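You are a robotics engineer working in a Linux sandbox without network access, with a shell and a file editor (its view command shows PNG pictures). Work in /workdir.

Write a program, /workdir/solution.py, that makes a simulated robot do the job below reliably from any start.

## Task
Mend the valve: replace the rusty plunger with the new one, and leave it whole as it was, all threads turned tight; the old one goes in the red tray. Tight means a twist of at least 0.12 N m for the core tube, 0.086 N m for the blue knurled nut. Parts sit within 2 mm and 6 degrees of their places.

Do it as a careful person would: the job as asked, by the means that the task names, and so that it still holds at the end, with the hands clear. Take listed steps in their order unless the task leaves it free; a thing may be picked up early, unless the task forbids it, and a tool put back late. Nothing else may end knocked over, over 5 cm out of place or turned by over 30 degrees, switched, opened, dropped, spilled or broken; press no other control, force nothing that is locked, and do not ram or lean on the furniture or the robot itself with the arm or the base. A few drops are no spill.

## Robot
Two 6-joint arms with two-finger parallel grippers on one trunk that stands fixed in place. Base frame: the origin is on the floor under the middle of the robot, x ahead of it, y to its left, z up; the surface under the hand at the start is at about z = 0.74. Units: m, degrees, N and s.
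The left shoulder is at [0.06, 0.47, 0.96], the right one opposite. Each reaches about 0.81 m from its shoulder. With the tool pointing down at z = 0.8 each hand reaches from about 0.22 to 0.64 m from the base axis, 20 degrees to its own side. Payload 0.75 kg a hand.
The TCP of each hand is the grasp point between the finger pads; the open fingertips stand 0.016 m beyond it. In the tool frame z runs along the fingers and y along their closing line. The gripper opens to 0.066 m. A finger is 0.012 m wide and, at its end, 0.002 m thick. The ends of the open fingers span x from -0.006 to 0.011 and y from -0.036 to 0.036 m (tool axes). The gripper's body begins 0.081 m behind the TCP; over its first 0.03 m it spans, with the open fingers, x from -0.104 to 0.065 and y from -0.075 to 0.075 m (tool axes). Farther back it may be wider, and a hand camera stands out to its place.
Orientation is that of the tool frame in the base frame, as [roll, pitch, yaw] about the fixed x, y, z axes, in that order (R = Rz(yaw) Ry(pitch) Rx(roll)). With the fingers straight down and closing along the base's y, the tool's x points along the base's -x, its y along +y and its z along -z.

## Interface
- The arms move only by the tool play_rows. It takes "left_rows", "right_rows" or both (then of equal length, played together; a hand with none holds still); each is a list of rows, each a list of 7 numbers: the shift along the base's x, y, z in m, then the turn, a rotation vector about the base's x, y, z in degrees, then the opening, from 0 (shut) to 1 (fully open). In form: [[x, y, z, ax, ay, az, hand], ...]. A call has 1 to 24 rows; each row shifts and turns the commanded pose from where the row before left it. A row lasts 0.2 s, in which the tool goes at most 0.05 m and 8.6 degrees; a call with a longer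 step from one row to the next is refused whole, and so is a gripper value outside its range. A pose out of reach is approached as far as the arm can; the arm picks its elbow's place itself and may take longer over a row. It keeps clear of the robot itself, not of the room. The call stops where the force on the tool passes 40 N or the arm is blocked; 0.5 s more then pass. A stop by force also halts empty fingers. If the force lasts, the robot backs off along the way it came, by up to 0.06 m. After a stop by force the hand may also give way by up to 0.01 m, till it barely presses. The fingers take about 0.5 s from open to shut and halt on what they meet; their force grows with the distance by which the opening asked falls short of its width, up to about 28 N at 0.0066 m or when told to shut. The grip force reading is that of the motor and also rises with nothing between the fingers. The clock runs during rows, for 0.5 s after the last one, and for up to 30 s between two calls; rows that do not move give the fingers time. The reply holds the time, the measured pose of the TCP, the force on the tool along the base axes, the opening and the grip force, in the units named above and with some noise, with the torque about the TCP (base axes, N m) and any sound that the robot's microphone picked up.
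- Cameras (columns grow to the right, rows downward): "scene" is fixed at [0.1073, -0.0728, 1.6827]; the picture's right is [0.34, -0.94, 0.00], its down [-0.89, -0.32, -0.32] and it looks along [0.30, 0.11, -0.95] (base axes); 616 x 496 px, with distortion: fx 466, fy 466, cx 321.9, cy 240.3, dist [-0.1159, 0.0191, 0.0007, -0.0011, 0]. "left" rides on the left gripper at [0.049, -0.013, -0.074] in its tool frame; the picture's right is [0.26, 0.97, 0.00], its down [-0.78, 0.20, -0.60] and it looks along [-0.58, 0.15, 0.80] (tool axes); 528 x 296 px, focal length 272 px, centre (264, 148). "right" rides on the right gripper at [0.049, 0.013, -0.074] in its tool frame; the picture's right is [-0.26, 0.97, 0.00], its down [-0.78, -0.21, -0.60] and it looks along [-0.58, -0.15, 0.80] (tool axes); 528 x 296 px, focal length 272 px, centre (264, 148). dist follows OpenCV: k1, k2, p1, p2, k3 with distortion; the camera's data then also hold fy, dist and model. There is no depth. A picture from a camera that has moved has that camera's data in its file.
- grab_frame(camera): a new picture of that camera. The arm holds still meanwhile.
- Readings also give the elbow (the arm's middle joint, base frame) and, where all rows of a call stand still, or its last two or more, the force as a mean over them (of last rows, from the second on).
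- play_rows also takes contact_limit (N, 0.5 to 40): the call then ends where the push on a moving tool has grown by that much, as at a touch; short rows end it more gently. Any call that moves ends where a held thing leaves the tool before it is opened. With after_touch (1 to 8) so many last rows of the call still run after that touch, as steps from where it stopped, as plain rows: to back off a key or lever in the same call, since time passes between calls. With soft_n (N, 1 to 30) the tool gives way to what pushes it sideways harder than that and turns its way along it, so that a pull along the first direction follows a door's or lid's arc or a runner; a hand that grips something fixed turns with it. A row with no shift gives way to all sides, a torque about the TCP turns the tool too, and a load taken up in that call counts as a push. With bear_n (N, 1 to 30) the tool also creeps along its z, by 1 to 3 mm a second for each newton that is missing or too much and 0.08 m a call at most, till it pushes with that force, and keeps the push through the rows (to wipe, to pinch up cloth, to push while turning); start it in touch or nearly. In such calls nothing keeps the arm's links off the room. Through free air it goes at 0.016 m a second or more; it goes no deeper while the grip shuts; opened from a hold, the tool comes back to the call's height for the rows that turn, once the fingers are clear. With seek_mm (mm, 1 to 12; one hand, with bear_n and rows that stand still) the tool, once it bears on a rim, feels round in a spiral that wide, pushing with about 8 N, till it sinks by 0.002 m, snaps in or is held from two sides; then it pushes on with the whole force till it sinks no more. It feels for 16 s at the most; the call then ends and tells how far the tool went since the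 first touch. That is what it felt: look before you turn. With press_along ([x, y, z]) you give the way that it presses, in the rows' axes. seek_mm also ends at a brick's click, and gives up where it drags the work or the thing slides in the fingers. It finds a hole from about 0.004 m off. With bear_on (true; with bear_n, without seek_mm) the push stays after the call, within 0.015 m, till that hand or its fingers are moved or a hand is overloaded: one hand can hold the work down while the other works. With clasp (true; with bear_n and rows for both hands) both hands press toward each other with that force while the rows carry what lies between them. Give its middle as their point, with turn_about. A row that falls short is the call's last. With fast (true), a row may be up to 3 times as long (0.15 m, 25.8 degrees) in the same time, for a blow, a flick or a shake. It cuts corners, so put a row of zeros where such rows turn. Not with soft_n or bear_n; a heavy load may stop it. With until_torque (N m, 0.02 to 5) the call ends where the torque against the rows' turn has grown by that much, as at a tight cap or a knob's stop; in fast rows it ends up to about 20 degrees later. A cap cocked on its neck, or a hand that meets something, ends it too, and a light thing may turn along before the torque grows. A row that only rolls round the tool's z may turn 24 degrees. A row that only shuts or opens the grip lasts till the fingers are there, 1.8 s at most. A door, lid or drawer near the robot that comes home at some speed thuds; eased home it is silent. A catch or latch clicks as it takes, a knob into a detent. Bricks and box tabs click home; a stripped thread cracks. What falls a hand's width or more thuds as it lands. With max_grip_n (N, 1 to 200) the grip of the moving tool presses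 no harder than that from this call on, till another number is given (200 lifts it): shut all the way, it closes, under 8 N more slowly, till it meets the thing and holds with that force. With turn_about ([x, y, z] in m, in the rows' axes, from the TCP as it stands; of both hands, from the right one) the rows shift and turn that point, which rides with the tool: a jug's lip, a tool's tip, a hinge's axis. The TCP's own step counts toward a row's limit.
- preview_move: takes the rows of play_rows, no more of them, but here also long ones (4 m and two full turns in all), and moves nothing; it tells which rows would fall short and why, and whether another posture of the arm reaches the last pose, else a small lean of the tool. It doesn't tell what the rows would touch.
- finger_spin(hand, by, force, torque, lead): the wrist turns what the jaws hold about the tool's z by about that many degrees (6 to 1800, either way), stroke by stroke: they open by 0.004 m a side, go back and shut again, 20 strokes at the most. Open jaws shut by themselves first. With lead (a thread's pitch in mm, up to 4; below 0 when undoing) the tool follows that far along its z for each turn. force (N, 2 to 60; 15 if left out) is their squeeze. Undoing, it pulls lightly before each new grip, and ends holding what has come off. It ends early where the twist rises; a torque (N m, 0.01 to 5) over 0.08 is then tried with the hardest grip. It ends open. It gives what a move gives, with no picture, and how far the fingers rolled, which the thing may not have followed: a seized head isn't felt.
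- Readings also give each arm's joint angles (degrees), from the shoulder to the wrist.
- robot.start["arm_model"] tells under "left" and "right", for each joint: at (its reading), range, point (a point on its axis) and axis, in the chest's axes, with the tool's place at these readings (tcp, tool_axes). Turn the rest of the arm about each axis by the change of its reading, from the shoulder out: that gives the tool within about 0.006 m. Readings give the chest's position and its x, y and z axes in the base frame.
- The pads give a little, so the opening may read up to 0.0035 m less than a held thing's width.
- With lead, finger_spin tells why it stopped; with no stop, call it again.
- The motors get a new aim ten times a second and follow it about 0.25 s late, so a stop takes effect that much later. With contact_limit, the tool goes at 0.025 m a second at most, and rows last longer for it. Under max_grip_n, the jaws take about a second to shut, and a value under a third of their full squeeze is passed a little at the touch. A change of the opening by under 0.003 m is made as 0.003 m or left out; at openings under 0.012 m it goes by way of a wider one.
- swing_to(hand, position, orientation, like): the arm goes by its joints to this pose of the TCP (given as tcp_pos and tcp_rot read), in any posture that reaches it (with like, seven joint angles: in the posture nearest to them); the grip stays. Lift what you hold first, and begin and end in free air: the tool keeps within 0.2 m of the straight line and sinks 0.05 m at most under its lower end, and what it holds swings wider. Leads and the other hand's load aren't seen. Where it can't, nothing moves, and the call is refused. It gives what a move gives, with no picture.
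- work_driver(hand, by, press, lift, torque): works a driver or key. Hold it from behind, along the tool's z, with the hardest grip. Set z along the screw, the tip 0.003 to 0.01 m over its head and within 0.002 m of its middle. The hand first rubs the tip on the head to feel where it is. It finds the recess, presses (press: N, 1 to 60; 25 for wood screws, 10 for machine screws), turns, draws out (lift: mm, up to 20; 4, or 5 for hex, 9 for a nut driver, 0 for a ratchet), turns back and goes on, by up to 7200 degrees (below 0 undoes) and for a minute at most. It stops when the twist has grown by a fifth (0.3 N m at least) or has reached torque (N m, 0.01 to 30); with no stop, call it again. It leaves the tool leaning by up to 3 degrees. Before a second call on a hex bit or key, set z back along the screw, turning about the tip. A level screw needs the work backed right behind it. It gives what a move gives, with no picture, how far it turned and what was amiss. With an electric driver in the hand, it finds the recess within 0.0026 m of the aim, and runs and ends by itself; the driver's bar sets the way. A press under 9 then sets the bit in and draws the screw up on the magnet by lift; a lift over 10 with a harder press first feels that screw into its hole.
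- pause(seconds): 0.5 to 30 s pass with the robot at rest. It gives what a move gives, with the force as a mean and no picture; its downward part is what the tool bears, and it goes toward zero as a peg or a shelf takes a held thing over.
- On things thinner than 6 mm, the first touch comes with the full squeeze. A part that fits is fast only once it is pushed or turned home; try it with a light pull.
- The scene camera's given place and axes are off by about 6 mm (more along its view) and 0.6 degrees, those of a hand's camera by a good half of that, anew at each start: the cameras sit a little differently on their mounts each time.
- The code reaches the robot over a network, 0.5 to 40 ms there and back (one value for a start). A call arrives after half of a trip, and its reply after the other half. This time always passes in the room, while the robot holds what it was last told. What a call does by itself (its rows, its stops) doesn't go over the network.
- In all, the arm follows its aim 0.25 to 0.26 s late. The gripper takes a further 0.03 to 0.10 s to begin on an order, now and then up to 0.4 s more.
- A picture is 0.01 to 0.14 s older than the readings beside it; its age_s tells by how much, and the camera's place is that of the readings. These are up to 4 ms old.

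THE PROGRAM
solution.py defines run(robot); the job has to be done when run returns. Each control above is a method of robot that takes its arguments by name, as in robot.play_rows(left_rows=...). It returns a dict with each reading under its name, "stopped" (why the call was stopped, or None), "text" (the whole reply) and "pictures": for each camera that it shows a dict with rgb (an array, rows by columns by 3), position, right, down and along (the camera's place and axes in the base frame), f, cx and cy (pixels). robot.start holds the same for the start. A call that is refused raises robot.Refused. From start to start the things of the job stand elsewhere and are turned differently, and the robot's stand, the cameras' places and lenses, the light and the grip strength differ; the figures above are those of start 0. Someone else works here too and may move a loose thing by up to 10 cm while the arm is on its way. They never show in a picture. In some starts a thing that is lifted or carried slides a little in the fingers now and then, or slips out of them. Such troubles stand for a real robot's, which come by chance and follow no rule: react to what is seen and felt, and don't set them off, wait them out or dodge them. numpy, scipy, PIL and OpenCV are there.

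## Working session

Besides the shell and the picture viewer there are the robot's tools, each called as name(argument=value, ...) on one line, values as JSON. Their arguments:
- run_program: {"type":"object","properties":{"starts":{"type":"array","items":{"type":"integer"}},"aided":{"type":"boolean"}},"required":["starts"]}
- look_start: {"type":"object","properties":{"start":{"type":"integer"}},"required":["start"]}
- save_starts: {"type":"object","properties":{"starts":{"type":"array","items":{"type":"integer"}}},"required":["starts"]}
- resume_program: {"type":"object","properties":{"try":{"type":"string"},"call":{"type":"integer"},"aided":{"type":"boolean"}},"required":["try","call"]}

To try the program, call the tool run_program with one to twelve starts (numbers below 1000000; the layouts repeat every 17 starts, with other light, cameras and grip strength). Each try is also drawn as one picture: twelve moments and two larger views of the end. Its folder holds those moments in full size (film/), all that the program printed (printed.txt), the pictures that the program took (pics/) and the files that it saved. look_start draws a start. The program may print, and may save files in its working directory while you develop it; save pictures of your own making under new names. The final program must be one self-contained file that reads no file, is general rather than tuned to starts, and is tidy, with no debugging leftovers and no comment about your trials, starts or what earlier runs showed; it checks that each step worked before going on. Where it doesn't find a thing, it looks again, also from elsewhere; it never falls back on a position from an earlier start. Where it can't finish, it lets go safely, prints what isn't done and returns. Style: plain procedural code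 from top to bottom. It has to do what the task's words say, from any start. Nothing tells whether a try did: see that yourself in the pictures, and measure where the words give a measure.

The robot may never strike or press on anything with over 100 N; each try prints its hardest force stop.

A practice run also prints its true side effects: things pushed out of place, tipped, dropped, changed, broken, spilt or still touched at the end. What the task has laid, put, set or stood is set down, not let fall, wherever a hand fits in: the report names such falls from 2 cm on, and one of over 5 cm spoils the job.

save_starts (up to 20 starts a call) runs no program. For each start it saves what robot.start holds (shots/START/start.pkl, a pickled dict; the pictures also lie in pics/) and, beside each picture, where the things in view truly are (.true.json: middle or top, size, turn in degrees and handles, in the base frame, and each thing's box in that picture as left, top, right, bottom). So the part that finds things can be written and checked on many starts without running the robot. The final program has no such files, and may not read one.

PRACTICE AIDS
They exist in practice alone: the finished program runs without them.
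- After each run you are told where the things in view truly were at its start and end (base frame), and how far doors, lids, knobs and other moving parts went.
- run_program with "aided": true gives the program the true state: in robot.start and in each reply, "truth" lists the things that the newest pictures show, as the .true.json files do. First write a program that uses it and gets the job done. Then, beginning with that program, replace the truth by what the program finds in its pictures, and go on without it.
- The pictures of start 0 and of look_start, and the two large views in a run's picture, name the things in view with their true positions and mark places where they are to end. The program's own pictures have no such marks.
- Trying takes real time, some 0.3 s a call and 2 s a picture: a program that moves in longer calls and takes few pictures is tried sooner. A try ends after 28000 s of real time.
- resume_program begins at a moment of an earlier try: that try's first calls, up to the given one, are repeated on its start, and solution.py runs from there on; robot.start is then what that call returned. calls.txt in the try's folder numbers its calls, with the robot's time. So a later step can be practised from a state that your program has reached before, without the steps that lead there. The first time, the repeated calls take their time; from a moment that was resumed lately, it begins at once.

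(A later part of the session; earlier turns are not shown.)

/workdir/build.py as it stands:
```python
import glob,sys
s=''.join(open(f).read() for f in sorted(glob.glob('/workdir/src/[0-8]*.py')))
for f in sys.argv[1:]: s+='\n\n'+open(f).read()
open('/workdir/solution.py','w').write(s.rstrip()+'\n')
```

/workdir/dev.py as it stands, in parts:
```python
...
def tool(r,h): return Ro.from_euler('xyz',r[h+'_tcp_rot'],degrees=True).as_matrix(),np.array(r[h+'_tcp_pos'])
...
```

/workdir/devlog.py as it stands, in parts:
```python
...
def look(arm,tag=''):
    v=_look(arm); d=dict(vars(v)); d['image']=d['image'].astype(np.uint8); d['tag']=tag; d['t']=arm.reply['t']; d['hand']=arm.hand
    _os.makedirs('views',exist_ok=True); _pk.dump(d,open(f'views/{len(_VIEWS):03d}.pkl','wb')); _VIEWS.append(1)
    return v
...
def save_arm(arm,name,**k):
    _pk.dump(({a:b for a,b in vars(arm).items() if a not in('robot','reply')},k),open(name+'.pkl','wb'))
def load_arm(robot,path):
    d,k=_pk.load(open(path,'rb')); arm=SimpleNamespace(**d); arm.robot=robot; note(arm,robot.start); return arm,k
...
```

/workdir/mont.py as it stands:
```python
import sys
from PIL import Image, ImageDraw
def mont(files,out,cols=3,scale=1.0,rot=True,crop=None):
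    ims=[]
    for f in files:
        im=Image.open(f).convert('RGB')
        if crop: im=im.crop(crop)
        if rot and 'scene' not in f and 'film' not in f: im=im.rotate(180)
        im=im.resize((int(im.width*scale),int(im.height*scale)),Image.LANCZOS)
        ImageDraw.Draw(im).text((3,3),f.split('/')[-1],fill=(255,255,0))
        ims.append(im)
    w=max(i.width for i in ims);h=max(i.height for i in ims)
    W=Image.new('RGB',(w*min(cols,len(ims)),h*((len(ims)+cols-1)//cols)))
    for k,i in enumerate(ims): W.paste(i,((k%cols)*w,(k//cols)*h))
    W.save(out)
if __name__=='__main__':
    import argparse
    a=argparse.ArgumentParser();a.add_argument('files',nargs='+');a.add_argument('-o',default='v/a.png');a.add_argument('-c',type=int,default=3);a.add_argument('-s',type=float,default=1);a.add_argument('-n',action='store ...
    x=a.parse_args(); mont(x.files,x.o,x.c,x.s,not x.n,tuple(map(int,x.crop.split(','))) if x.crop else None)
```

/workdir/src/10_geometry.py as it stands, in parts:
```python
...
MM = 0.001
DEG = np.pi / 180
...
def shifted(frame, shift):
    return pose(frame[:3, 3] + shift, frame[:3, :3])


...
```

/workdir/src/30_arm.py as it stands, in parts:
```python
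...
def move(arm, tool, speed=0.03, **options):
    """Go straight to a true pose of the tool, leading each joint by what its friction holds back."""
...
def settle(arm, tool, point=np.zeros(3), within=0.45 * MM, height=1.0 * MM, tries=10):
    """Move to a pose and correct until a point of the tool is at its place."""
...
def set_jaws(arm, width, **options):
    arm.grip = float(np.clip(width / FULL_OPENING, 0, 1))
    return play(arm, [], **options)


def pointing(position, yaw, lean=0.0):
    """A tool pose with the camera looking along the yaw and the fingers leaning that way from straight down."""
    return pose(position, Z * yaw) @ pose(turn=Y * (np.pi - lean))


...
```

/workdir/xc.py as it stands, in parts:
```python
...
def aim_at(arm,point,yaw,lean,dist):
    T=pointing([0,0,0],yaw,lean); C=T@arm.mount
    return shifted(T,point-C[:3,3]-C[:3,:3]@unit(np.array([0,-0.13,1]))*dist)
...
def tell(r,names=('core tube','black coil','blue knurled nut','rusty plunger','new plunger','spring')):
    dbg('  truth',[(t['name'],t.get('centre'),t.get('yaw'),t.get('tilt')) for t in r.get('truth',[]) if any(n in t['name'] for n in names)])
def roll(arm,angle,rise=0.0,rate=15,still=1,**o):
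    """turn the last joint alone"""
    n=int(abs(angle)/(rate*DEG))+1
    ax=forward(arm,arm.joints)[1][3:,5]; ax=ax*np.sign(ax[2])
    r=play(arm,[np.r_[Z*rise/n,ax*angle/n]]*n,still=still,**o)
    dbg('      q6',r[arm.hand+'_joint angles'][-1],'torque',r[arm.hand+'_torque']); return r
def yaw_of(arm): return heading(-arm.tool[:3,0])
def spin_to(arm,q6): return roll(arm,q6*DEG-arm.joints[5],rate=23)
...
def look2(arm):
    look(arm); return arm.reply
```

```bash
cd /workdir; ls runs/008_start1 runs/008_start1/* | head -60; tail -30 runs/008_start1/dev.txt | cut -c1-260; tail -5 runs/008_start1/calls.txt | cut -c1-200
```

```text
runs/008_start1/a.pkl
runs/008_start1/cal.pkl
runs/008_start1/calls.txt
runs/008_start1/dev.txt
runs/008_start1/film.png
runs/008_start1/printed.txt
runs/008_start1/solution.py

runs/008_start1:
a.pkl
cal.pkl
calls.txt
dev.txt
film
film.png
pics
printed.txt
solution.py
views

runs/008_start1/film:
00_0s.png
01_13s.png
02_19s.png
03_30s.png
04_42s.png
05_50s.png
06_61s.png
07_69s.png
08_81s.png
09_92s.png
10_99s.png
11_108s.png

runs/008_start1/pics:
000_left.json
000_left.png
000_right.json
000_right.png
000_scene.json
000_scene.png
004_left.json
004_left.png
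006_left.json
006_left.png
009_left.json
009_left.png
011_left.json
011_left.png
039_left.json
039_left.png
055_left.json
055_left.png
073_left.json
073_left.png
088_left.json
088_left.png
094_left.json
094_left.png

      q6 -0.9 torque [-0.25, 0.02, -0.11]
   play 80.9 [375.23 153.69 877.34] F [-4.3, 3.8, 0.5] op 0.027 30.2   
      q6 80.2 torque [-0.37, -0.2, -0.07]
   play 82.8 [375.13 153.46 877.98] F [-2.8, 3.0, -0.3] op 0.0267 30.5   
      q6 160.6 torque [-0.26, 0.22, -0.07]
   play 83.9 [375.04 153.46 877.96] F [1.5, -2.0, -12.2] op 0.0267 29.8   
  truth [('new plunger', [0.475, 0.166, 0.763], -125.0, 0), ('black coil', [0.375, 0.151, 0.834], -90.0, 0), ('core tube', [0.375, 0.155, 0.83], -90.0, 0), ('blue knurled nut', [0.375, 0.155, 0.864], 147.0, 0)]
   play 85.1 [375.13 153.56 877.97] F [7.2, -7.5, -4.3] op 0.0267 29.8   
   play 86.6 [375.23 153.46 877.97] F [0.1, -0.4, 0.0] op 0.0437 0.1   
   play 90.2 [376.52 155.62 880.01] F [3.6, -3.9, -1.4] op 0.0437 0.0   
      q6 -158.6 torque [0.03, 0.01, 0.05]
   play 91.1 [374.98 155.39 877.06] F [4.4, -4.7, -1.7] op 0.0437 0.2   
   play 92.0 [375.4  155.01 877.18] F [3.7, -4.7, -1.0] op 0.0437 0.1   
   play 93.2 [374.89 154.52 877.39] F [1.4, -2.4, 0.2] op 0.0267 29.5   
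   play 95.1 [374.64 154.36 878.13] F [0.1, -1.3, -5.0] op 0.0267 30.3   
      q6 -81.3 torque [-0.26, -0.14, -0.1]
   play 97.0 [374.24 154.63 879.26] F [-1.2, 0.4, -2.8] op 0.0264 28.3   
      q6 -1.1 torque [-0.18, -0.07, -0.11]
   play 98.9 [373.8  152.9  880.12] F [0.2, -1.0, -8.7] op 0.0264 28.7   
      q6 79.9 torque [-0.33, -0.13, -0.08]
   play 100.8 [375.2  152.46 881.57] F [0.4, -0.2, -8.8] op 0.0264 28.4   
      q6 160.5 torque [-0.28, -0.02, -0.06]
   play 102.0 [374.92 153.25 883.92] F [0.5, 0.2, -13.9] op 0.026 28.2   
  truth [('new plunger', [0.475, 0.166, 0.763], -125.0, 0), ('black coil', [0.375, 0.151, 0.834], -90.0, 0), ('core tube', [0.375, 0.155, 0.83], -90.0, 0), ('blue knurled nut', [0.375, 0.155, 0.865], 96.0, 0)]
   play 103.2 [375.12 153.25 883.82] F [3.2, -3.2, -4.0] op 0.026 28.5   
   play 104.7 [375.22 153.24 883.82] F [-0.1, 0.4, -0.4] op 0.044 0.1   
None
   play 106.0 [377.47 151.58 915.04] F [-0.9, -0.8, -2.4] op 0.044 0.0   
   play 108.1 [379.58 152.22 924.98] F [-5.0, 5.2, 0.3] op 0.044 0.0   
      q6 -0.6 torque [-0.03, -0.04, 0.07]
73 103.2 s play_rows
74 104.7 s play_rows
75 106.0 s play_rows
76 108.1 s play_rows
77 108.1 s grab_frame
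```

View /workdir/start0/pics/000_scene.png

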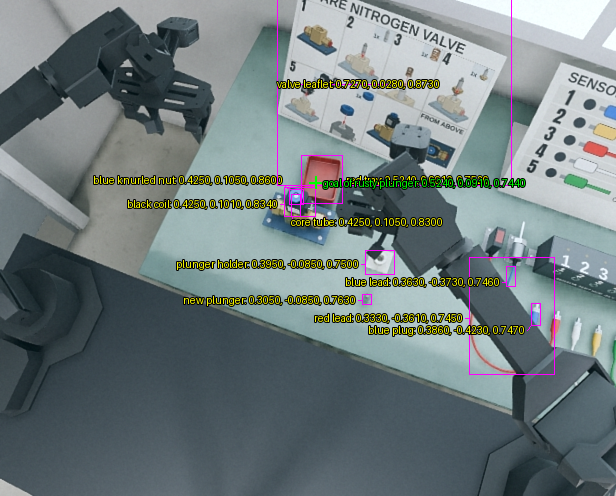

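```bash
cd /workdir; cat > x4.py <<'E'
def run(robot):
    arm,k=load_arm(robot,'/workdir/runs/008_start1/a.pkl'); V=k['V']; P=V[:3,3]
    tell(robot.start)
    z=.138
    for s in range(7):
        spin_to(arm,-165)
        settle(arm,pointing(P+[0,0,z],yaw_of(arm)))
        set_jaws(arm,0)
        for k in range(4): roll(arm,82*DEG,.0013*82/360)
        z+=.0013*328/360
        T=arm.tool; r=move(arm,shifted(T,Z*0.008)); tell(look2(arm))
        if arm.tool[2,3]-T[2,3]>0.0055: break
        move(arm,T); set_jaws(arm,.044)
    move(arm,shifted(arm.tool,Z*0.03)); spin_to(arm,0); tell(look2(arm))
    save_arm(arm,'a',V=V)
E
python3 build.py devlog.py xc.py x4.py
```

```text
(no output)
```

resume_program(try="008_start1", call=77, aided=true)

```text
start 1: the program ran to its end; ended at 170 s after 44 calls; force stops 0; side effects: coil nut is still touched; picture: runs/009_start1/film.png
truly, at the start (base frame, m): new plunger middle [0.475, 0.166, 0.763], turned -125.0 degrees; black coil middle [0.375, 0.151, 0.834], turned -90.0 degrees; core tube middle [0.375, 0.155, 0.83], turned -90.0 degrees; blue knurled nut middle [0.375, 0.155, 0.86], turned -90.0 degrees; reject tray top [0.449, 0.016, 0.744], turned -129.0 degrees; plunger holder middle [0.345, -0.035, 0.75], turned -90.0 degrees; red tray middle [0.449, 0.016, 0.752], turned -129.0 degrees; red lead middle [0.283, -0.311, 0.745]; blue lead middle [0.313, -0.323, 0.746]
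truly, at the end (base frame, m): black coil middle [0.375, 0.151, 0.834], turned -90.0 degrees; core tube middle [0.375, 0.155, 0.83], turned -90.0 degrees; blue knurled nut middle [0.38, 0.157, 0.916], turned -153.0 degrees; reject tray top [0.449, 0.016, 0.744], turned -129.0 degrees; red tray middle [0.449, 0.016, 0.752], turned -129.0 degrees; plunger holder middle [0.345, -0.035, 0.75], turned -90.0 degrees; blue lead middle [0.313, -0.323, 0.746]; red lead middle [0.283, -0.311, 0.745]; valve leaflet middle [0.673, 0.138, 0.873], turned -94.0 degrees; blue plug middle [0.336, -0.373, 0.747], turned -90.0 degrees; red plug middle [0.336, -0.419, 0.747], turned -90.0 degrees
```

```bash
cd /workdir; cat runs/009_start1/dev.txt | cut -c1-230; tail -2 runs/009_start1/calls.txt; python3 mont.py runs/009_start1/pics/*left.png -c 2 -s 1.3
```

```text
  truth [('new plunger', [0.475, 0.166, 0.763], -125.0, 0), ('black coil', [0.375, 0.151, 0.834], -90.0, 0), ('core tube', [0.375, 0.155, 0.83], -90.0, 0), ('blue knurled nut', [0.375, 0.155, 0.865], 97.0, 0)]
   play 110.5 [379.53 151.48 924.69] F [-3.9, 3.1, -0.7] op 0.044 0.1   
      q6 -165.4 torque [0.03, 0.02, 0.05]
   play 111.6 [371.58 155.02 870.44] F [4.0, -3.9, -2.0] op 0.044 0.0   
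   play 112.5 [373.99 155.31 876.46] F [2.6, -3.8, -1.1] op 0.044 0.1   
   play 113.4 [375.99 154.6  878.09] F [2.1, -2.7, -1.2] op 0.044 0.1   
   play 114.3 [376.68 154.3  878.31] F [4.0, -4.0, -0.7] op 0.044 0.0   
   play 115.2 [374.71 155.4  878.17] F [1.7, -3.3, -2.1] op 0.044 0.1   
   play 116.2 [374.9  155.61 878.27] F [3.1, -3.2, -2.4] op 0.044 0.2   
   play 117.1 [374.61 155.91 878.46] F [-0.1, -0.6, -2.0] op 0.044 0.1   
   play 118.0 [375.21 154.71 878.58] F [1.1, -2.1, -1.1] op 0.044 0.2   
   play 119.6 [375.2  154.32 878.69] F [2.2, -3.8, -0.1] op 0.0264 29.6   
   play 121.5 [375.34 154.65 879.33] F [-2.1, 1.9, -2.8] op 0.0264 29.1   
      q6 -83.5 torque [-0.19, -0.09, -0.04]
   play 123.4 [374.72 154.11 880.64] F [-2.4, 1.3, -1.0] op 0.0264 29.6   
      q6 -0.4 torque [-0.37, 0.06, -0.03]
   play 125.4 [374.81 152.96 881.66] F [-2.5, 1.8, -5.3] op 0.0264 29.6   
      q6 82.2 torque [-0.29, -0.25, -0.11]
   play 127.3 [375.31 152.62 882.99] F [0.4, 0.1, 0.0] op 0.0264 29.3   
      q6 165.0 torque [-0.12, 0.36, -0.07]
   play 128.4 [375.23 152.51 883.15] F [-1.6, 1.0, -14.4] op 0.0264 29.5   
  truth [('new plunger', [0.475, 0.166, 0.763], -125.0, 0), ('black coil', [0.375, 0.151, 0.834], -90.0, 0), ('core tube', [0.375, 0.155, 0.83], -90.0, 0), ('blue knurled nut', [0.375, 0.155, 0.866], 70.0, 0)]
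   play 129.5 [375.31 152.62 883.07] F [5.8, -6.1, -2.8] op 0.0264 29.5   
   play 131.1 [375.41 152.51 883.07] F [-0.7, 0.2, -0.2] op 0.0443 0.0   
   play 134.8 [375.7  153.79 884.83] F [3.8, -4.8, -1.4] op 0.0443 0.0   
      q6 -164.0 torque [0.04, -0.03, 0.02]
   play 135.9 [375.18 155.1  879.46] F [4.1, -4.2, -1.6] op 0.0443 0.0   
   play 137.0 [374.98 154.5  879.58] F [3.8, -5.4, -0.4] op 0.026 30.1   
   play 138.9 [374.63 154.15 880.03] F [0.6, -1.9, -5.9] op 0.026 29.8   
      q6 -85.0 torque [-0.35, -0.17, -0.1]
   play 140.8 [374.73 154.21 880.86] F [0.7, -1.2, -2.5] op 0.0264 30.4   
      q6 -2.3 torque [-0.4, 0.04, -0.04]
   play 142.7 [374.72 153.69 881.82] F [-0.1, -1.5, -8.4] op 0.0264 29.5   
      q6 80.1 torque [-0.35, -0.2, -0.05]
   play 144.9 [375.12 153.46 883.36] F [1.2, -1.8, -6.0] op 0.0264 30.6   
      q6 162.3 torque [-0.07, 0.17, -0.07]
   play 146.0 [374.83 153.66 884.54] F [-1.5, 0.1, -17.1] op 0.026 29.6   
  truth [('new plunger', [0.475, 0.166, 0.763], -125.0, 0), ('black coil', [0.375, 0.151, 0.834], -90.0, 0), ('core tube', [0.375, 0.155, 0.83], -90.0, 0), ('blue knurled nut', [0.375, 0.155, 0.868], 39.0, 0)]
   play 147.1 [374.93 153.76 884.44] F [4.8, -5.5, -7.9] op 0.026 29.6   
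   play 148.6 [375.03 153.66 884.54] F [0.4, -0.1, 0.6] op 0.044 0.0   
   play 152.3 [377.93 154.39 888.29] F [4.1, -5.2, -0.8] op 0.044 0.0   
      q6 -164.1 torque [0.05, 0.01, 0.05]
   play 153.3 [374.06 154.51 880.56] F [3.6, -4.5, -1.6] op 0.044 0.0   
   play 154.2 [374.16 154.3  880.57] F [3.7, -3.1, -0.3] op 0.044 0.0   
   play 155.1 [374.27 154.4  880.57] F [3.6, -4.0, -1.0] op 0.044 0.1   
   play 156.0 [374.96 154.89 880.57] F [3.4, -3.0, -0.8] op 0.044 0.0   
   play 157.1 [374.85 154.4  880.58] F [3.3, -5.0, -0.6] op 0.0264 30.1   
   play 159.1 [374.72 154.24 881.4 ] F [0.2, -1.4, -1.3] op 0.0264 29.9   
      q6 -83.9 torque [-0.14, 0.01, -0.06]
   play 161.0 [374.91 153.9  882.44] F [-0.2, -0.1, -0.8] op 0.0264 30.5   
      q6 -1.5 torque [-0.41, 0.12, -0.1]
   play 162.9 [374.03 156.97 885.42] F [-3.5, 2.7, -1.1] op 0.0264 29.6   
      q6 81.1 torque [-0.07, 0.0, -0.03]
   play 164.8 [376.44 159.43 886.35] F [-2.9, 3.3, -0.5] op 0.0264 30.3   
      q6 163.9 torque [-0.11, -0.01, -0.03]
   play 165.9 [378.05 157.6  892.34] F [-0.6, 1.5, -2.3] op 0.0264 30.2   
  truth [('new plunger', [0.475, 0.166, 0.763], -125.0, 0), ('black coil', [0.375, 0.151, 0.834], -90.0, 0), ('core tube', [0.375, 0.155, 0.83], -90.0, 0), ('blue knurled nut', [0.378, 0.16, 0.878], 9.0, 8)]
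   play 167.2 [380.59 155.04 920.57] F [-0.7, 0.4, -2.7] op 0.0264 30.0   
   play 169.6 [381.11 154.28 931.3 ] F [-3.8, 4.4, -0.3] op 0.026 30.2   
      q6 -0.5 torque [-0.08, -0.04, 0.05]
  truth [('new plunger', [0.475, 0.166, 0.763], -125.0, 0), ('black coil', [0.375, 0.151, 0.834], -90.0, 0), ('core tube', [0.375, 0.155, 0.83], -90.0, 0), ('blue knurled nut', [0.38, 0.157, 0.916], -153.0, 12)]
120 169.6 s play_rows
121 169.6 s grab_frame
```

View /workdir/v/a.png

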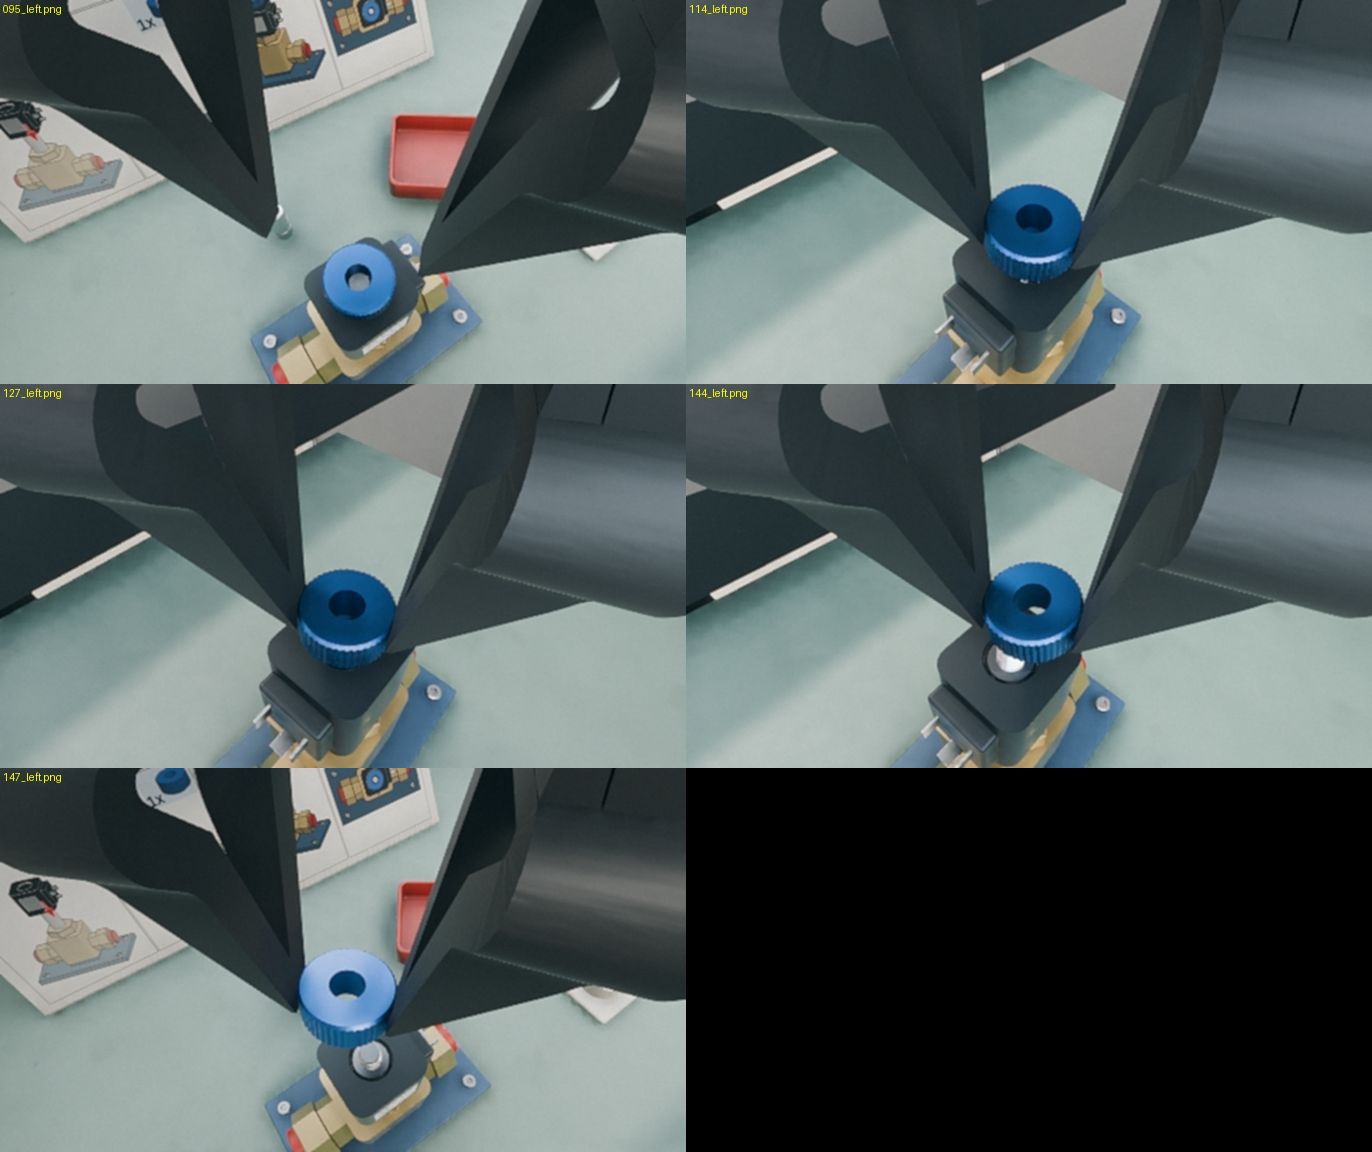

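```bash
cd /workdir; cat >> xc.py <<'E'
def down_to(arm,T,**o):
    move(arm,shifted(T,Z*0.02)); settle(arm,T,within=0.8*MM,tries=4)
def park(arm,xy,z,yaw,width):
    T=arm.tool; h=T[2,3]
    move(arm,pointing([*xy,h],yaw)); move(arm,pointing([*xy,z+.012],yaw)); settle(arm,pointing([*xy,z+.005],yaw),within=2*MM)
    move(arm,pointing([*xy,z-.002],yaw),speed=.002); tell(look2(arm))
    set_jaws(arm,width); move(arm,pointing([*xy,z+.03],yaw),speed=.01); tell(look2(arm)); move(arm,pointing([*xy,h],yaw))
def survey(arm,p,views):
    for yaw,lean,dist in views:
        move(arm,aim_at(arm,np.array(p),yaw*DEG,lean*DEG,dist)); look(arm)
E
cat > x4.py <<'E'
def run(robot):
    arm,k=load_arm(robot,'/workdir/runs/009_start1/a.pkl'); V=k['V']; P=V[:3,3]
    park(arm,(.29,.27),.74+.0155,-45*DEG,.05)
    set_jaws(arm,.062)
    survey(arm,P+[0,0,.11],[(-90,0,.14),(0,0,.14)])
    move(arm,pointing(P+[0,0,.15],-90*DEG))
    settle(arm,pointing(P+[0,0,.135],-90*DEG))
    settle(arm,pointing(P+[0,0,.109],-90*DEG)); look(arm)
    set_jaws(arm,0); tell(look2(arm))
    for h in (.115,.125,.14,.17,.19):
        move(arm,pointing(P+[0,0,h],-90*DEG),speed=.005); tell(look2(arm))
    park(arm,(.38,.32),.74+.035,-90*DEG,.06)
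    set_jaws(arm,.066)
    survey(arm,P+[0,0,.09],[(-90,0,.16),(0,0,.15),(-45,-15,.15),(-45,20,.15)])
    save_arm(arm,'a',V=V)
E
python3 build.py devlog.py xc.py x4.py
```

```text
(no output)
```

resume_program(try="009_start1", call=121, aided=true)

```text
start 1: the program ran to its end; ended at 248 s after 70 calls; force stops 0; side effects: none; picture: runs/010_start1/film.png
truly, at the start (base frame, m): new plunger middle [0.475, 0.166, 0.763], turned -125.0 degrees; black coil middle [0.375, 0.151, 0.834], turned -90.0 degrees; core tube middle [0.375, 0.155, 0.83], turned -90.0 degrees; blue knurled nut middle [0.375, 0.155, 0.86], turned -90.0 degrees; reject tray top [0.449, 0.016, 0.744], turned -129.0 degrees; plunger holder middle [0.345, -0.035, 0.75], turned -90.0 degrees; red tray middle [0.449, 0.016, 0.752], turned -129.0 degrees; red lead middle [0.283, -0.311, 0.745]; blue lead middle [0.313, -0.323, 0.746]
truly, at the end (base frame, m): new plunger middle [0.475, 0.166, 0.763], turned -125.0 degrees; black coil middle [0.382, 0.318, 0.76], turned -90.0 degrees; core tube middle [0.375, 0.155, 0.83], turned -90.0 degrees; blue knurled nut middle [0.293, 0.268, 0.747], turned -150.0 degrees; reject tray top [0.449, 0.016, 0.744], turned -129.0 degrees; red tray middle [0.449, 0.016, 0.752], turned -129.0 degrees; plunger holder middle [0.345, -0.035, 0.75], turned -90.0 degrees; blue lead middle [0.313, -0.323, 0.746]; red lead middle [0.283, -0.311, 0.745]; blue plug middle [0.336, -0.373, 0.747], turned -90.0 degrees; red plug middle [0.336, -0.419, 0.747], turned -90.0 degrees; valve leaflet middle [0.673, 0.138, 0.873], turned -94.0 degrees
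```

```bash
cd /workdir; cat runs/010_start1/dev.txt | sed "s/('new plunger[^)]*)//; s/('core tube[^)]*)//" | cut -c1-170 | awk 'NR>0' | head -90; tail -1 runs/010_start1/calls.txt; ls runs/010_start1/pics/*left.png | wc -l; python3 mont.py $(ls runs/010_start1/pics/*left.png | tail -n +2) -c 3 -s 1
```

```text
   play 171.5 [289.51 265.28 930.16] F [2.2, -3.5, -0.8] op 0.0264 30.4   
   play 173.6 [287.65 273.65 767.49] F [0.9, -2.3, 0.5] op 0.0264 29.9   
   play 174.5 [286.56 274.15 761.33] F [-4.2, 2.6, 10.8] op 0.026 30.3   
   play 175.4 [288.55 272.51 760.45] F [-6.4, 6.6, 16.0] op 0.026 29.7   
   play 176.4 [291.02 270.37 759.48] F [-6.7, 6.4, 14.2] op 0.026 29.8   
   play 177.3 [290.93 269.1  759.7 ] F [-1.0, 1.9, 7.2] op 0.026 29.6   
   play 179.0 [292.64 267.79 757.36] F [-3.2, 4.6, 26.0] op 0.026 29.6   
  truth [('black coil', [0.375, 0.151, 0.834], -90.0, 0), , ('blue knurled nut', [0.293, 0.268, 0.747], -150.0, 0)]
   play 181.0 [292.24 267.89 757.46] F [-0.5, -0.5, 0.6] op 0.0502 0.1   
   play 182.5 [290.28 268.11 779.38] F [3.1, -2.6, -3.6] op 0.0502 0.1   
  truth [('black coil', [0.375, 0.151, 0.834], -90.0, 0), , ('blue knurled nut', [0.293, 0.268, 0.747], -150.0, 0)]
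   play 184.6 [290.14 268.28 931.15] F [0.5, 0.3, -1.6] op 0.0502 0.0   
   play 185.7 [290.73 267.58 931.96] F [0.6, -0.4, -1.1] op 0.062 0.0   
   play 188.1 [369.59 169.3  892.59] F [-2.6, 2.9, -0.7] op 0.062 0.1   
   play 191.6 [362.9  151.26 893.4 ] F [-2.9, 4.1, -0.1] op 0.062 0.0   
   play 195.1 [374.03 153.81 885.49] F [-3.6, 3.4, -0.2] op 0.062 0.0   
   play 196.1 [379.11 153.35 877.3 ] F [1.2, -1.0, 1.5] op 0.062 0.1   
   play 197.0 [374.79 156.51 870.39] F [0.3, -0.2, 0.2] op 0.062 0.0   
   play 197.9 [374.99 155.6  871.68] F [-1.9, 1.2, -2.2] op 0.062 0.1   
   play 198.8 [375.19 155.29 873.37] F [-2.0, 1.2, -1.8] op 0.062 0.1   
   play 199.7 [375.48 153.7  874.8 ] F [5.1, -5.0, -1.5] op 0.062 0.0   
   play 200.6 [374.88 155.71 874.79] F [4.3, -3.2, -0.3] op 0.062 0.0   
   play 201.5 [374.58 155.31 874.89] F [1.2, -1.5, -1.3] op 0.062 0.1   
   play 202.4 [374.38 155.42 874.98] F [-0.3, -0.3, -1.8] op 0.062 0.0   
   play 203.4 [374.48 155.12 874.99] F [1.9, -1.0, -0.3] op 0.062 0.0   
   play 204.3 [374.78 154.82 875.1 ] F [0.4, 0.0, -1.6] op 0.062 0.0   
   play 205.2 [377.77 153.1  852.34] F [1.2, -0.2, 1.3] op 0.062 0.0   
   play 206.1 [374.77 155.35 848.03] F [0.9, -1.0, 1.3] op 0.062 0.0   
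   play 207.0 [374.48 155.14 846.33] F [0.4, 0.6, 1.8] op 0.062 0.1   
   play 207.9 [373.98 155.15 847.42] F [-3.3, 2.4, -1.0] op 0.062 0.1   
   play 208.8 [374.28 154.65 847.52] F [-2.4, 1.6, -1.3] op 0.062 0.1   
   play 209.8 [375.77 154.73 848.23] F [0.6, -0.9, -2.3] op 0.062 0.1   
   play 210.7 [375.88 154.62 848.43] F [1.3, -1.9, -1.8] op 0.062 0.1   
   play 211.6 [374.28 155.14 848.61] F [0.3, -1.4, -2.6] op 0.062 0.0   
   play 212.5 [374.39 155.03 848.8 ] F [0.1, 0.0, -0.9] op 0.062 0.0   
   play 213.4 [376.47 152.92 848.86] F [2.1, -4.2, -0.6] op 0.062 0.1   
   play 214.6 [375.26 153.63 848.84] F [0.6, -0.2, 0.9] op 0.0378 30.0   
  truth [, ('black coil', [0.375, 0.151, 0.834], -90.0, 0), , ('blue knurled nut', [0.293, 0.268, 0.747], -150.0, 0)]
   play 215.9 [374.57 153.54 850.02] F [2.6, -4.3, -3.8] op 0.0378 29.1   
  truth [, ('black coil', [0.375, 0.152, 0.835], -90.0, 0), , ('blue knurled nut', [0.293, 0.268, 0.747], -150.0, 0)]
   play 217.6 [374.88 153.61 864.84] F [3.1, -3.9, -8.5] op 0.0378 29.6   
  truth [, ('black coil', [0.375, 0.152, 0.85], -90.0, 0), , ('blue knurled nut', [0.293, 0.268, 0.747], -150.0, 0)]
   play 219.3 [374.99 153.79 880.25] F [1.7, -4.2, -6.0] op 0.0378 29.6   
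  truth [, ('black coil', [0.375, 0.152, 0.865], -90.0, 1), , ('blue knurled nut', [0.293, 0.268, 0.747], -150.0, 0)]
   play 221.5 [378.03 158.03 912.51] F [-0.3, -0.6, -5.4] op 0.0378 30.1   
  truth [, ('black coil', [0.378, 0.156, 0.898], -90.0, 0), , ('blue knurled nut', [0.293, 0.268, 0.747], -150.0, 0)]
   play 223.2 [378.86 156.08 931.87] F [-0.1, -0.7, -3.6] op 0.0378 29.9   
  truth [, ('black coil', [0.379, 0.154, 0.917], -90.0, 0), , ('blue knurled nut', [0.293, 0.268, 0.747], -150.0, 0)]
   play 225.3 [379.35 317.27 939.59] F [4.7, -2.0, -2.4] op 0.0378 30.0   
   play 227.4 [377.72 320.55 792.82] F [0.8, 0.1, 0.6] op 0.0378 30.2   
   play 228.4 [375.36 323.22 777.47] F [-3.9, 1.3, 0.1] op 0.0378 29.9   
   play 229.3 [380.84 320.66 779.68] F [-4.1, 1.3, -0.8] op 0.0378 30.2   
   play 231.0 [381.66 319.27 774.95] F [1.9, 0.7, 9.4] op 0.0378 30.1   
  truth [, ('black coil', [0.382, 0.318, 0.76], -90.0, 0), , ('blue knurled nut', [0.293, 0.268, 0.747], -150.0, 0)]
   play 233.4 [381.66 319.17 774.95] F [-0.3, 0.4, 0.0] op 0.0598 0.1   
   play 235.1 [378.41 320.39 803.16] F [0.9, -0.3, -2.9] op 0.0598 0.1   
  truth [, ('black coil', [0.382, 0.318, 0.76], -90.0, 0), , ('blue knurled nut', [0.293, 0.268, 0.747], -150.0, 0)]
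   play 237.0 [381.63 318.85 933.3 ] F [0.3, 0.2, -3.5] op 0.0598 0.0   
   play 238.2 [381.63 318.64 934.1 ] F [2.1, -0.5, -1.7] op 0.0657 0.0   
   play 240.1 [370.97 178.6  895.59] F [-3.8, 3.7, -0.3] op 0.0657 0.1   
   play 243.6 [358.23 147.89 884.43] F [-2.5, 4.1, -0.2] op 0.0657 0.1   
   play 245.9 [368.5  146.68 884.48] F [-4.9, 5.0, -0.5] op 0.0657 0.1   
   play 248.1 [345.6  177.4  871.26] F [3.9, -3.4, -1.1] op 0.0657 0.1   
191 248.1 s grab_frame
18
```

View /workdir/v/a.png

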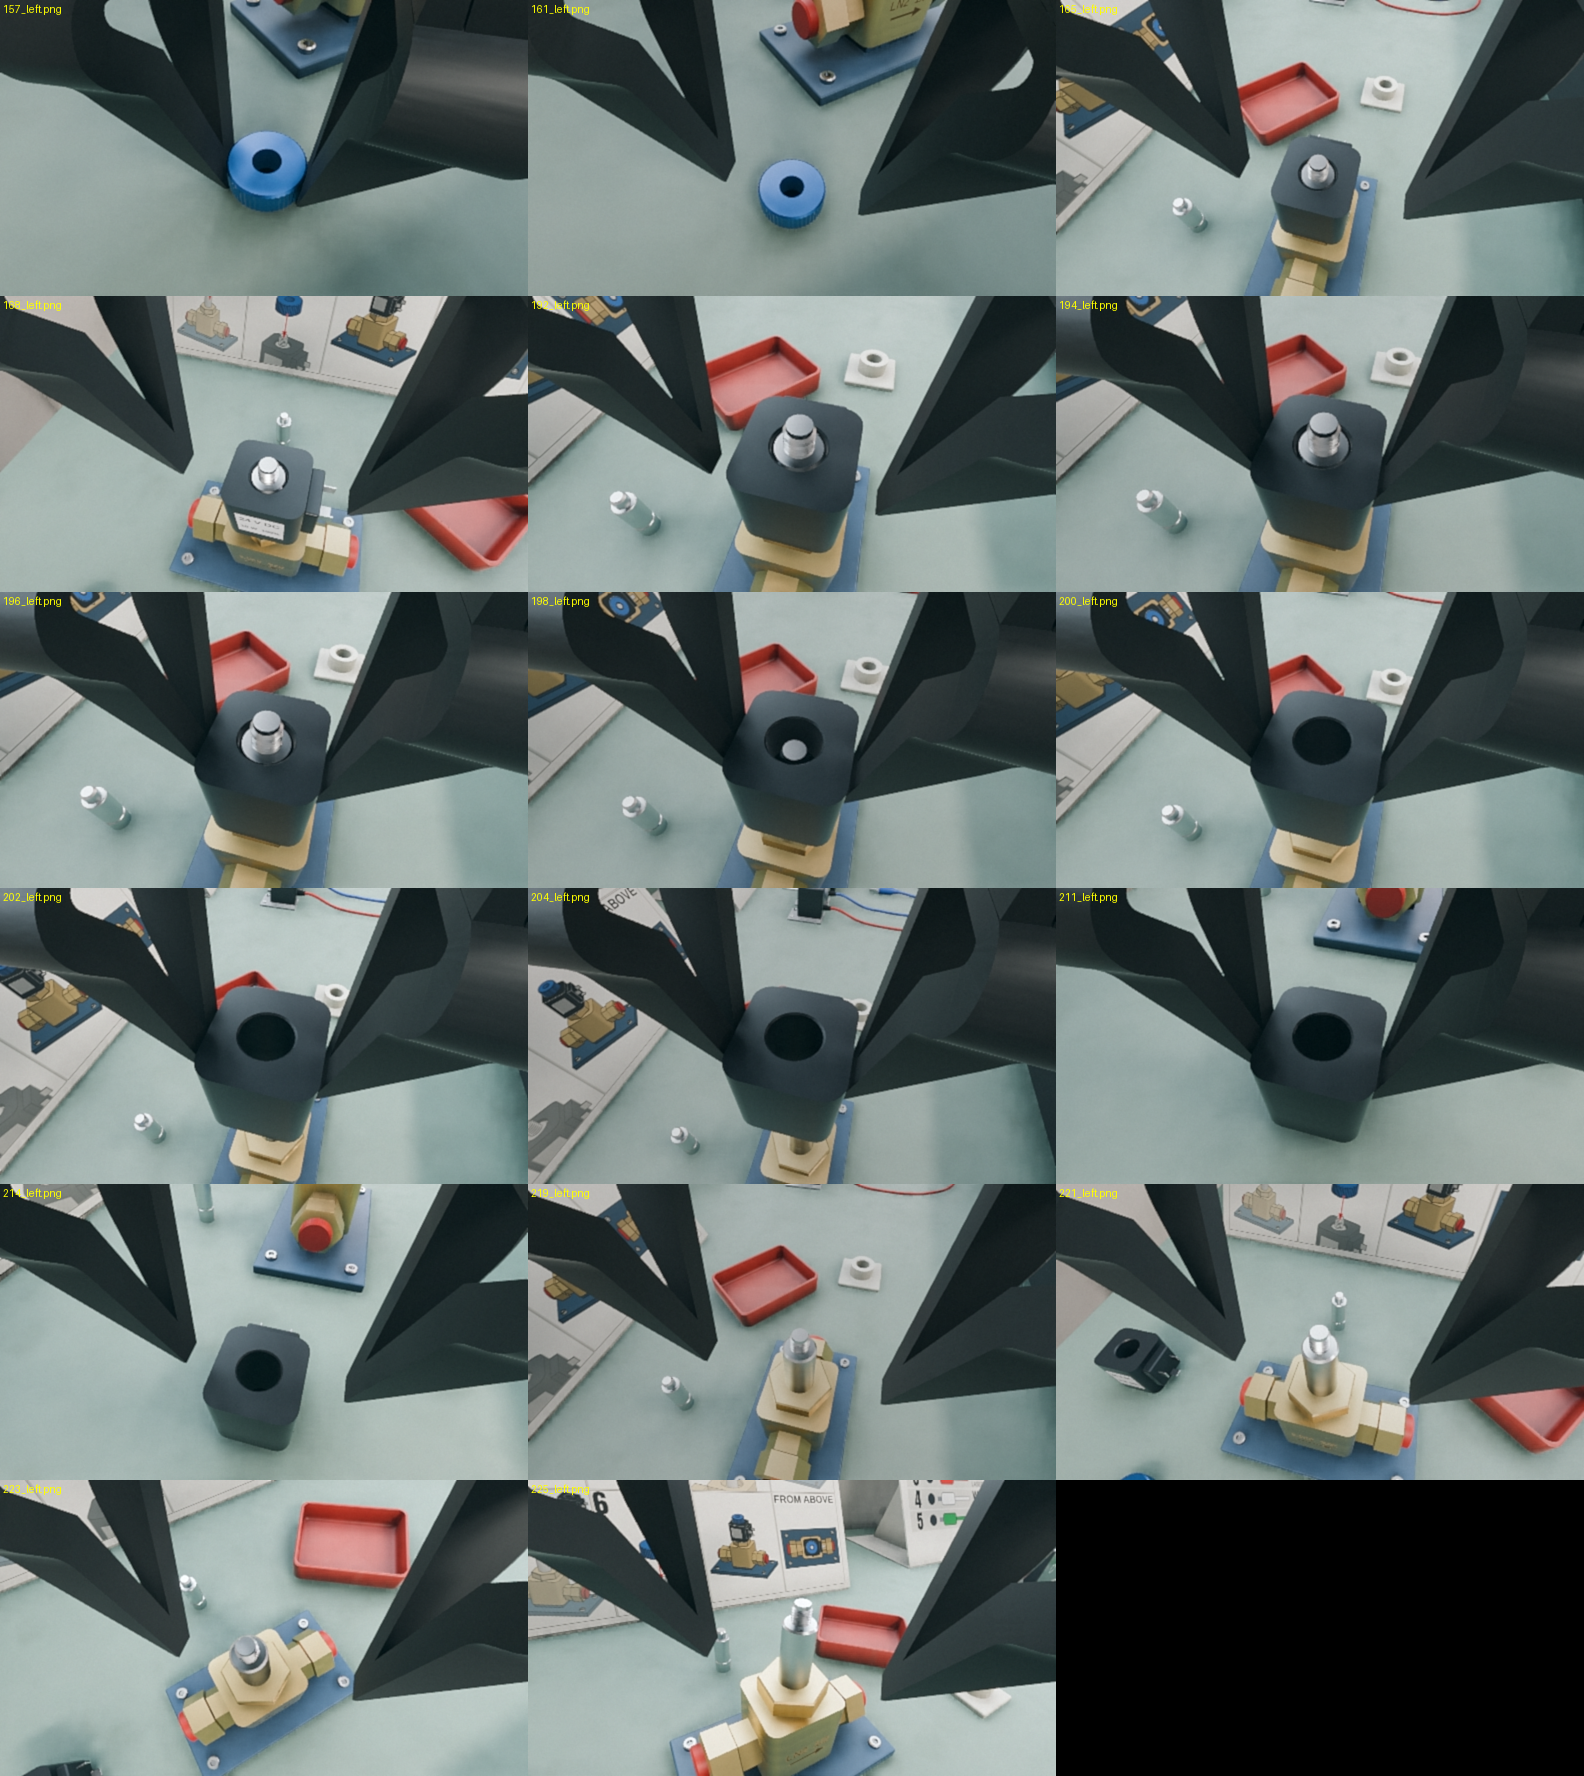

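```bash
cd /workdir; sed -i "s/def tell(r,names=.*/def tell(r,names=('core tube','plunger','spring')):/; s/if any(n in t\['name'\] for n in names)/if any(n in t['name'] for n in names) and 'holder' not in t['name']/" xc.py; cat > x4.py <<'E'
def run(robot):
    arm,k=load_arm(robot,'/workdir/runs/010_start1/a.pkl'); V=k['V']; P=V[:3,3]
    move(arm,pointing(P+[0,0,.16],-45*DEG)); set_jaws(arm,.04)
    settle(arm,pointing(P+[0,0,.14],-45*DEG))
    z=.110
    move(arm,pointing(P+[0,0,z],-45*DEG),speed=.005)
    for s in range(8):
        spin_to(arm,-165)
        settle(arm,pointing(P+[0,0,z],yaw_of(arm)))
        set_jaws(arm,0)
        for k in range(4): roll(arm,82*DEG,.0012*82/360); tell(arm.reply)
        z+=.0015*328/360
        T=arm.tool; r=move(arm,shifted(T,Z*0.008)); tell(look2(arm))
        if arm.tool[2,3]-T[2,3]>0.0055: break
        move(arm,T); set_jaws(arm,.04)
    save_arm(arm,'a',V=V)
E
python3 build.py devlog.py xc.py x4.py
```

```text
(no output)
```

resume_program(try="010_start1", call=191, aided=true)

```text
start 1: the program ran to its end; ended at 351 s after 81 calls; force stops 0; side effects: core tube is still touched; picture: runs/011_start1/film.png
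truly, at the start (base frame, m): new plunger middle [0.475, 0.166, 0.763], turned -125.0 degrees; black coil middle [0.375, 0.151, 0.834], turned -90.0 degrees; core tube middle [0.375, 0.155, 0.83], turned -90.0 degrees; blue knurled nut middle [0.375, 0.155, 0.86], turned -90.0 degrees; reject tray top [0.449, 0.016, 0.744], turned -129.0 degrees; plunger holder middle [0.345, -0.035, 0.75], turned -90.0 degrees; red tray middle [0.449, 0.016, 0.752], turned -129.0 degrees; red lead middle [0.283, -0.311, 0.745]; blue lead middle [0.313, -0.323, 0.746]
truly, at the end (base frame, m): black coil middle [0.382, 0.318, 0.76], turned -90.0 degrees; core tube middle [0.375, 0.156, 0.843], turned 130.0 degrees; blue knurled nut middle [0.293, 0.268, 0.747], turned -150.0 degrees; reject tray top [0.449, 0.016, 0.744], turned -129.0 degrees; red tray middle [0.449, 0.016, 0.752], turned -129.0 degrees; plunger holder middle [0.345, -0.035, 0.75], turned -90.0 degrees; valve leaflet middle [0.673, 0.138, 0.873], turned -94.0 degrees; blue lead middle [0.313, -0.323, 0.746]; red lead middle [0.283, -0.311, 0.745]; blue plug middle [0.336, -0.373, 0.747], turned -90.0 degrees; red plug middle [0.336, -0.419, 0.747], turned -90.0 degrees
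```

```bash
cd /workdir; cat runs/011_start1/dev.txt | sed "s/('new plunger[^)]*)//" | cut -c1-110 | awk '/q6/{printf "%s",$0; next} /truth/{print; next} /op 0.01/{printf "%s",$0}' | cut -c1-220 | head -70; tail -1 runs/011_start1/calls.txt
```

```text
      q6 -164.5 torque [-0.04, -0.04, 0.07]   play 270.2 [374.17 154.76 850.33] F [1.1, -1.6, 1.8] op 0.0174 30.4      play 272.1 [374.24 153.3  850.49] F [-1.5, -0.2, -0.6] op 0.0174 30.0         q6 -81.8 torque [-0.25,
   play 274.0 [375.73 153.25 850.86] F [-1.7, 0.4, -0.1] op 0.0174 29.7         q6 0.7 torque [-0.36, -0.05, -0.07]  truth [, ('core tube', [0.375, 0.155, 0.83], 55.0, 0)]
   play 275.9 [375.85 154.73 851.21] F [-1.3, 2.7, 0.3] op 0.0174 29.8         q6 83.0 torque [-0.39, -0.16, -0.08]  truth [, ('core tube', [0.375, 0.155, 0.831], 138.0, 0)]
   play 277.9 [374.34 154.73 851.47] F [-1.6, 0.9, 1.2] op 0.0174 30.7         q6 165.2 torque [-0.25, 0.21, -0.07]  truth [, ('core tube', [0.375, 0.155, 0.831], -139.0, 0)]
   play 279.0 [374.14 155.23 853.52] F [-0.2, 1.3, -15.4] op 0.0174 29.7     truth [, ('core tube', [0.375, 0.155, 0.831], -139.0, 0)]
   play 280.1 [374.24 155.24 853.44] F [4.1, -4.3, -2.1] op 0.0174 30.1         q6 -163.6 torque [-0.04, -0.05, 0.03]   play 292.9 [374.31 155.17 850.82] F [1.0, -1.9, -0.4] op 0.017 30.5      play 294.8 [374.26 153.89 8
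   play 296.7 [375.23 153.75 852.22] F [1.3, -1.8, -3.1] op 0.017 30.2         q6 -1.6 torque [-0.29, 0.02, -0.09]  truth [('core tube', [0.375, 0.155, 0.832], 25.0, 0)]
   play 298.6 [375.32 153.82 852.96] F [-1.5, 1.0, -2.9] op 0.0174 29.1         q6 80.9 torque [-0.54, -0.28, -0.05]  truth [('core tube', [0.375, 0.155, 0.832], 109.0, 0)]
   play 300.5 [374.92 154.19 853.68] F [-1.3, 0.3, -6.4] op 0.0174 29.9         q6 163.6 torque [-0.24, -0.01, -0.11]  truth [('core tube', [0.375, 0.155, 0.832], -170.0, 0)]
   play 301.6 [374.73 154.18 855.25] F [-1.6, 1.5, -16.1] op 0.0174 29.7     truth [('core tube', [0.375, 0.155, 0.832], -169.0, 0)]
   play 302.8 [374.94 154.17 855.15] F [4.4, -4.7, -4.6] op 0.017 30.2         q6 -163.5 torque [0.05, 0.02, 0.05]   play 318.3 [374.58 154.73 851.81] F [-1.9, 0.9, 1.6] op 0.017 29.8      play 320.2 [374.56 154.22 852.1
   play 322.1 [375.36 154.   852.49] F [0.7, -0.8, 3.0] op 0.017 30.1         q6 -3.7 torque [-0.14, 0.03, -0.12]  truth [('core tube', [0.375, 0.155, 0.833], -6.0, 0)]
   play 324.0 [375.67 154.48 852.77] F [-1.4, 0.7, 2.9] op 0.017 29.8         q6 78.8 torque [-0.22, -0.11, -0.09]  truth [('core tube', [0.375, 0.155, 0.833], 77.0, 0)]
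   play 325.9 [374.77 154.69 852.94] F [-1.0, 0.1, 4.8] op 0.017 29.9         q6 160.8 torque [-0.13, 0.08, -0.08]  truth [('core tube', [0.375, 0.155, 0.834], 159.0, 0)]
   play 327.0 [374.68 154.98 854.59] F [-0.8, 0.8, -14.8] op 0.0174 29.5     truth [('core tube', [0.375, 0.155, 0.834], 159.0, 0)]
   play 328.2 [374.78 155.08 854.51] F [4.3, -4.7, -3.4] op 0.0174 30.1         q6 -163.7 torque [0.03, 0.0, 0.06]   play 341.9 [374.89 154.54 854.61] F [4.1, -3.7, 0.3] op 0.0174 30.3      play 343.8 [374.84 154.17 855.
   play 345.7 [373.82 155.23 860.03] F [-4.5, 2.4, -0.1] op 0.0174 29.4         q6 -0.3 torque [-0.2, 0.07, -0.08]  truth [('core tube', [0.374, 0.156, 0.839], -36.0, 3)]
   play 347.6 [373.48 152.   860.1 ] F [-4.0, 1.7, -1.8] op 0.0174 29.8         q6 82.5 torque [-0.31, -0.07, -0.04]  truth [('core tube', [0.374, 0.154, 0.839], 47.0, 4)]
   play 349.5 [373.5  155.28 859.21] F [-1.4, 0.8, -1.3] op 0.017 30.4         q6 164.9 torque [-0.11, -0.02, -0.11]  truth [('core tube', [0.374, 0.157, 0.838], 130.0, 3)]
   play 350.6 [375.01 154.55 865.07] F [-3.3, 1.9, -2.6] op 0.017 30.3     truth [('core tube', [0.375, 0.156, 0.843], 130.0, 3)]
272 350.6 s grab_frame
```

```bash
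cd /workdir; cat > x4.py <<'E'
def run(robot):
    arm,k=load_arm(robot,'/workdir/runs/011_start1/a.pkl'); V=k['V']; P=V[:3,3]
    y=yaw_of(arm)
    for h in (.135,.15,.165,.18,.19):
        move(arm,pointing(P+[0,0,h],y),speed=.004); tell(look2(arm))
    spin_to(arm,0); tell(look2(arm))
    park(arm,(.46,.29),.74+.054,-45*DEG,.05)
    set_jaws(arm,.066)
    survey(arm,P+[0,0,.07],[(-90,0,.14),(0,0,.14),(-45,-15,.13),(-45,25,.13),(-45,0,.11)]); tell(arm.reply)
    survey(arm,[.46,.29,.77],[(-45,0,.14),(-45,25,.14)])
    save_arm(arm,'a',V=V)
E
python3 build.py devlog.py xc.py x4.py
```

```text
(no output)
```

resume_program(try="011_start1", call=272, aided=true)

```text
start 1: the program ran to its end; ended at 393 s after 38 calls; force stops 0; side effects: none; picture: runs/012_start1/film.png
truly, at the start (base frame, m): new plunger middle [0.475, 0.166, 0.763], turned -125.0 degrees; black coil middle [0.375, 0.151, 0.834], turned -90.0 degrees; core tube middle [0.375, 0.155, 0.83], turned -90.0 degrees; blue knurled nut middle [0.375, 0.155, 0.86], turned -90.0 degrees; reject tray top [0.449, 0.016, 0.744], turned -129.0 degrees; plunger holder middle [0.345, -0.035, 0.75], turned -90.0 degrees; red tray middle [0.449, 0.016, 0.752], turned -129.0 degrees; red lead middle [0.283, -0.311, 0.745]; blue lead middle [0.313, -0.323, 0.746]
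truly, at the end (base frame, m): new plunger middle [0.475, 0.166, 0.763], turned -125.0 degrees; plunger spring middle [0.375, 0.155, 0.828], turned 26.0 degrees; black coil middle [0.382, 0.318, 0.76], turned -90.0 degrees; core tube middle [0.461, 0.292, 0.774], turned -31.0 degrees; blue knurled nut middle [0.293, 0.268, 0.747], turned -150.0 degrees; rusty plunger middle [0.375, 0.155, 0.805], turned 25.0 degrees; reject tray top [0.449, 0.016, 0.744], turned -129.0 degrees; valve leaflet middle [0.673, 0.138, 0.873], turned -94.0 degrees; red tray middle [0.449, 0.016, 0.752], turned -129.0 degrees; blue lead middle [0.313, -0.323, 0.746]; red lead middle [0.283, -0.311, 0.745]; blue plug middle [0.336, -0.373, 0.747], turned -90.0 degrees; red plug middle [0.336, -0.419, 0.747], turned -90.0 degrees; plunger holder middle [0.345, -0.035, 0.75], turned -90.0 degrees
```

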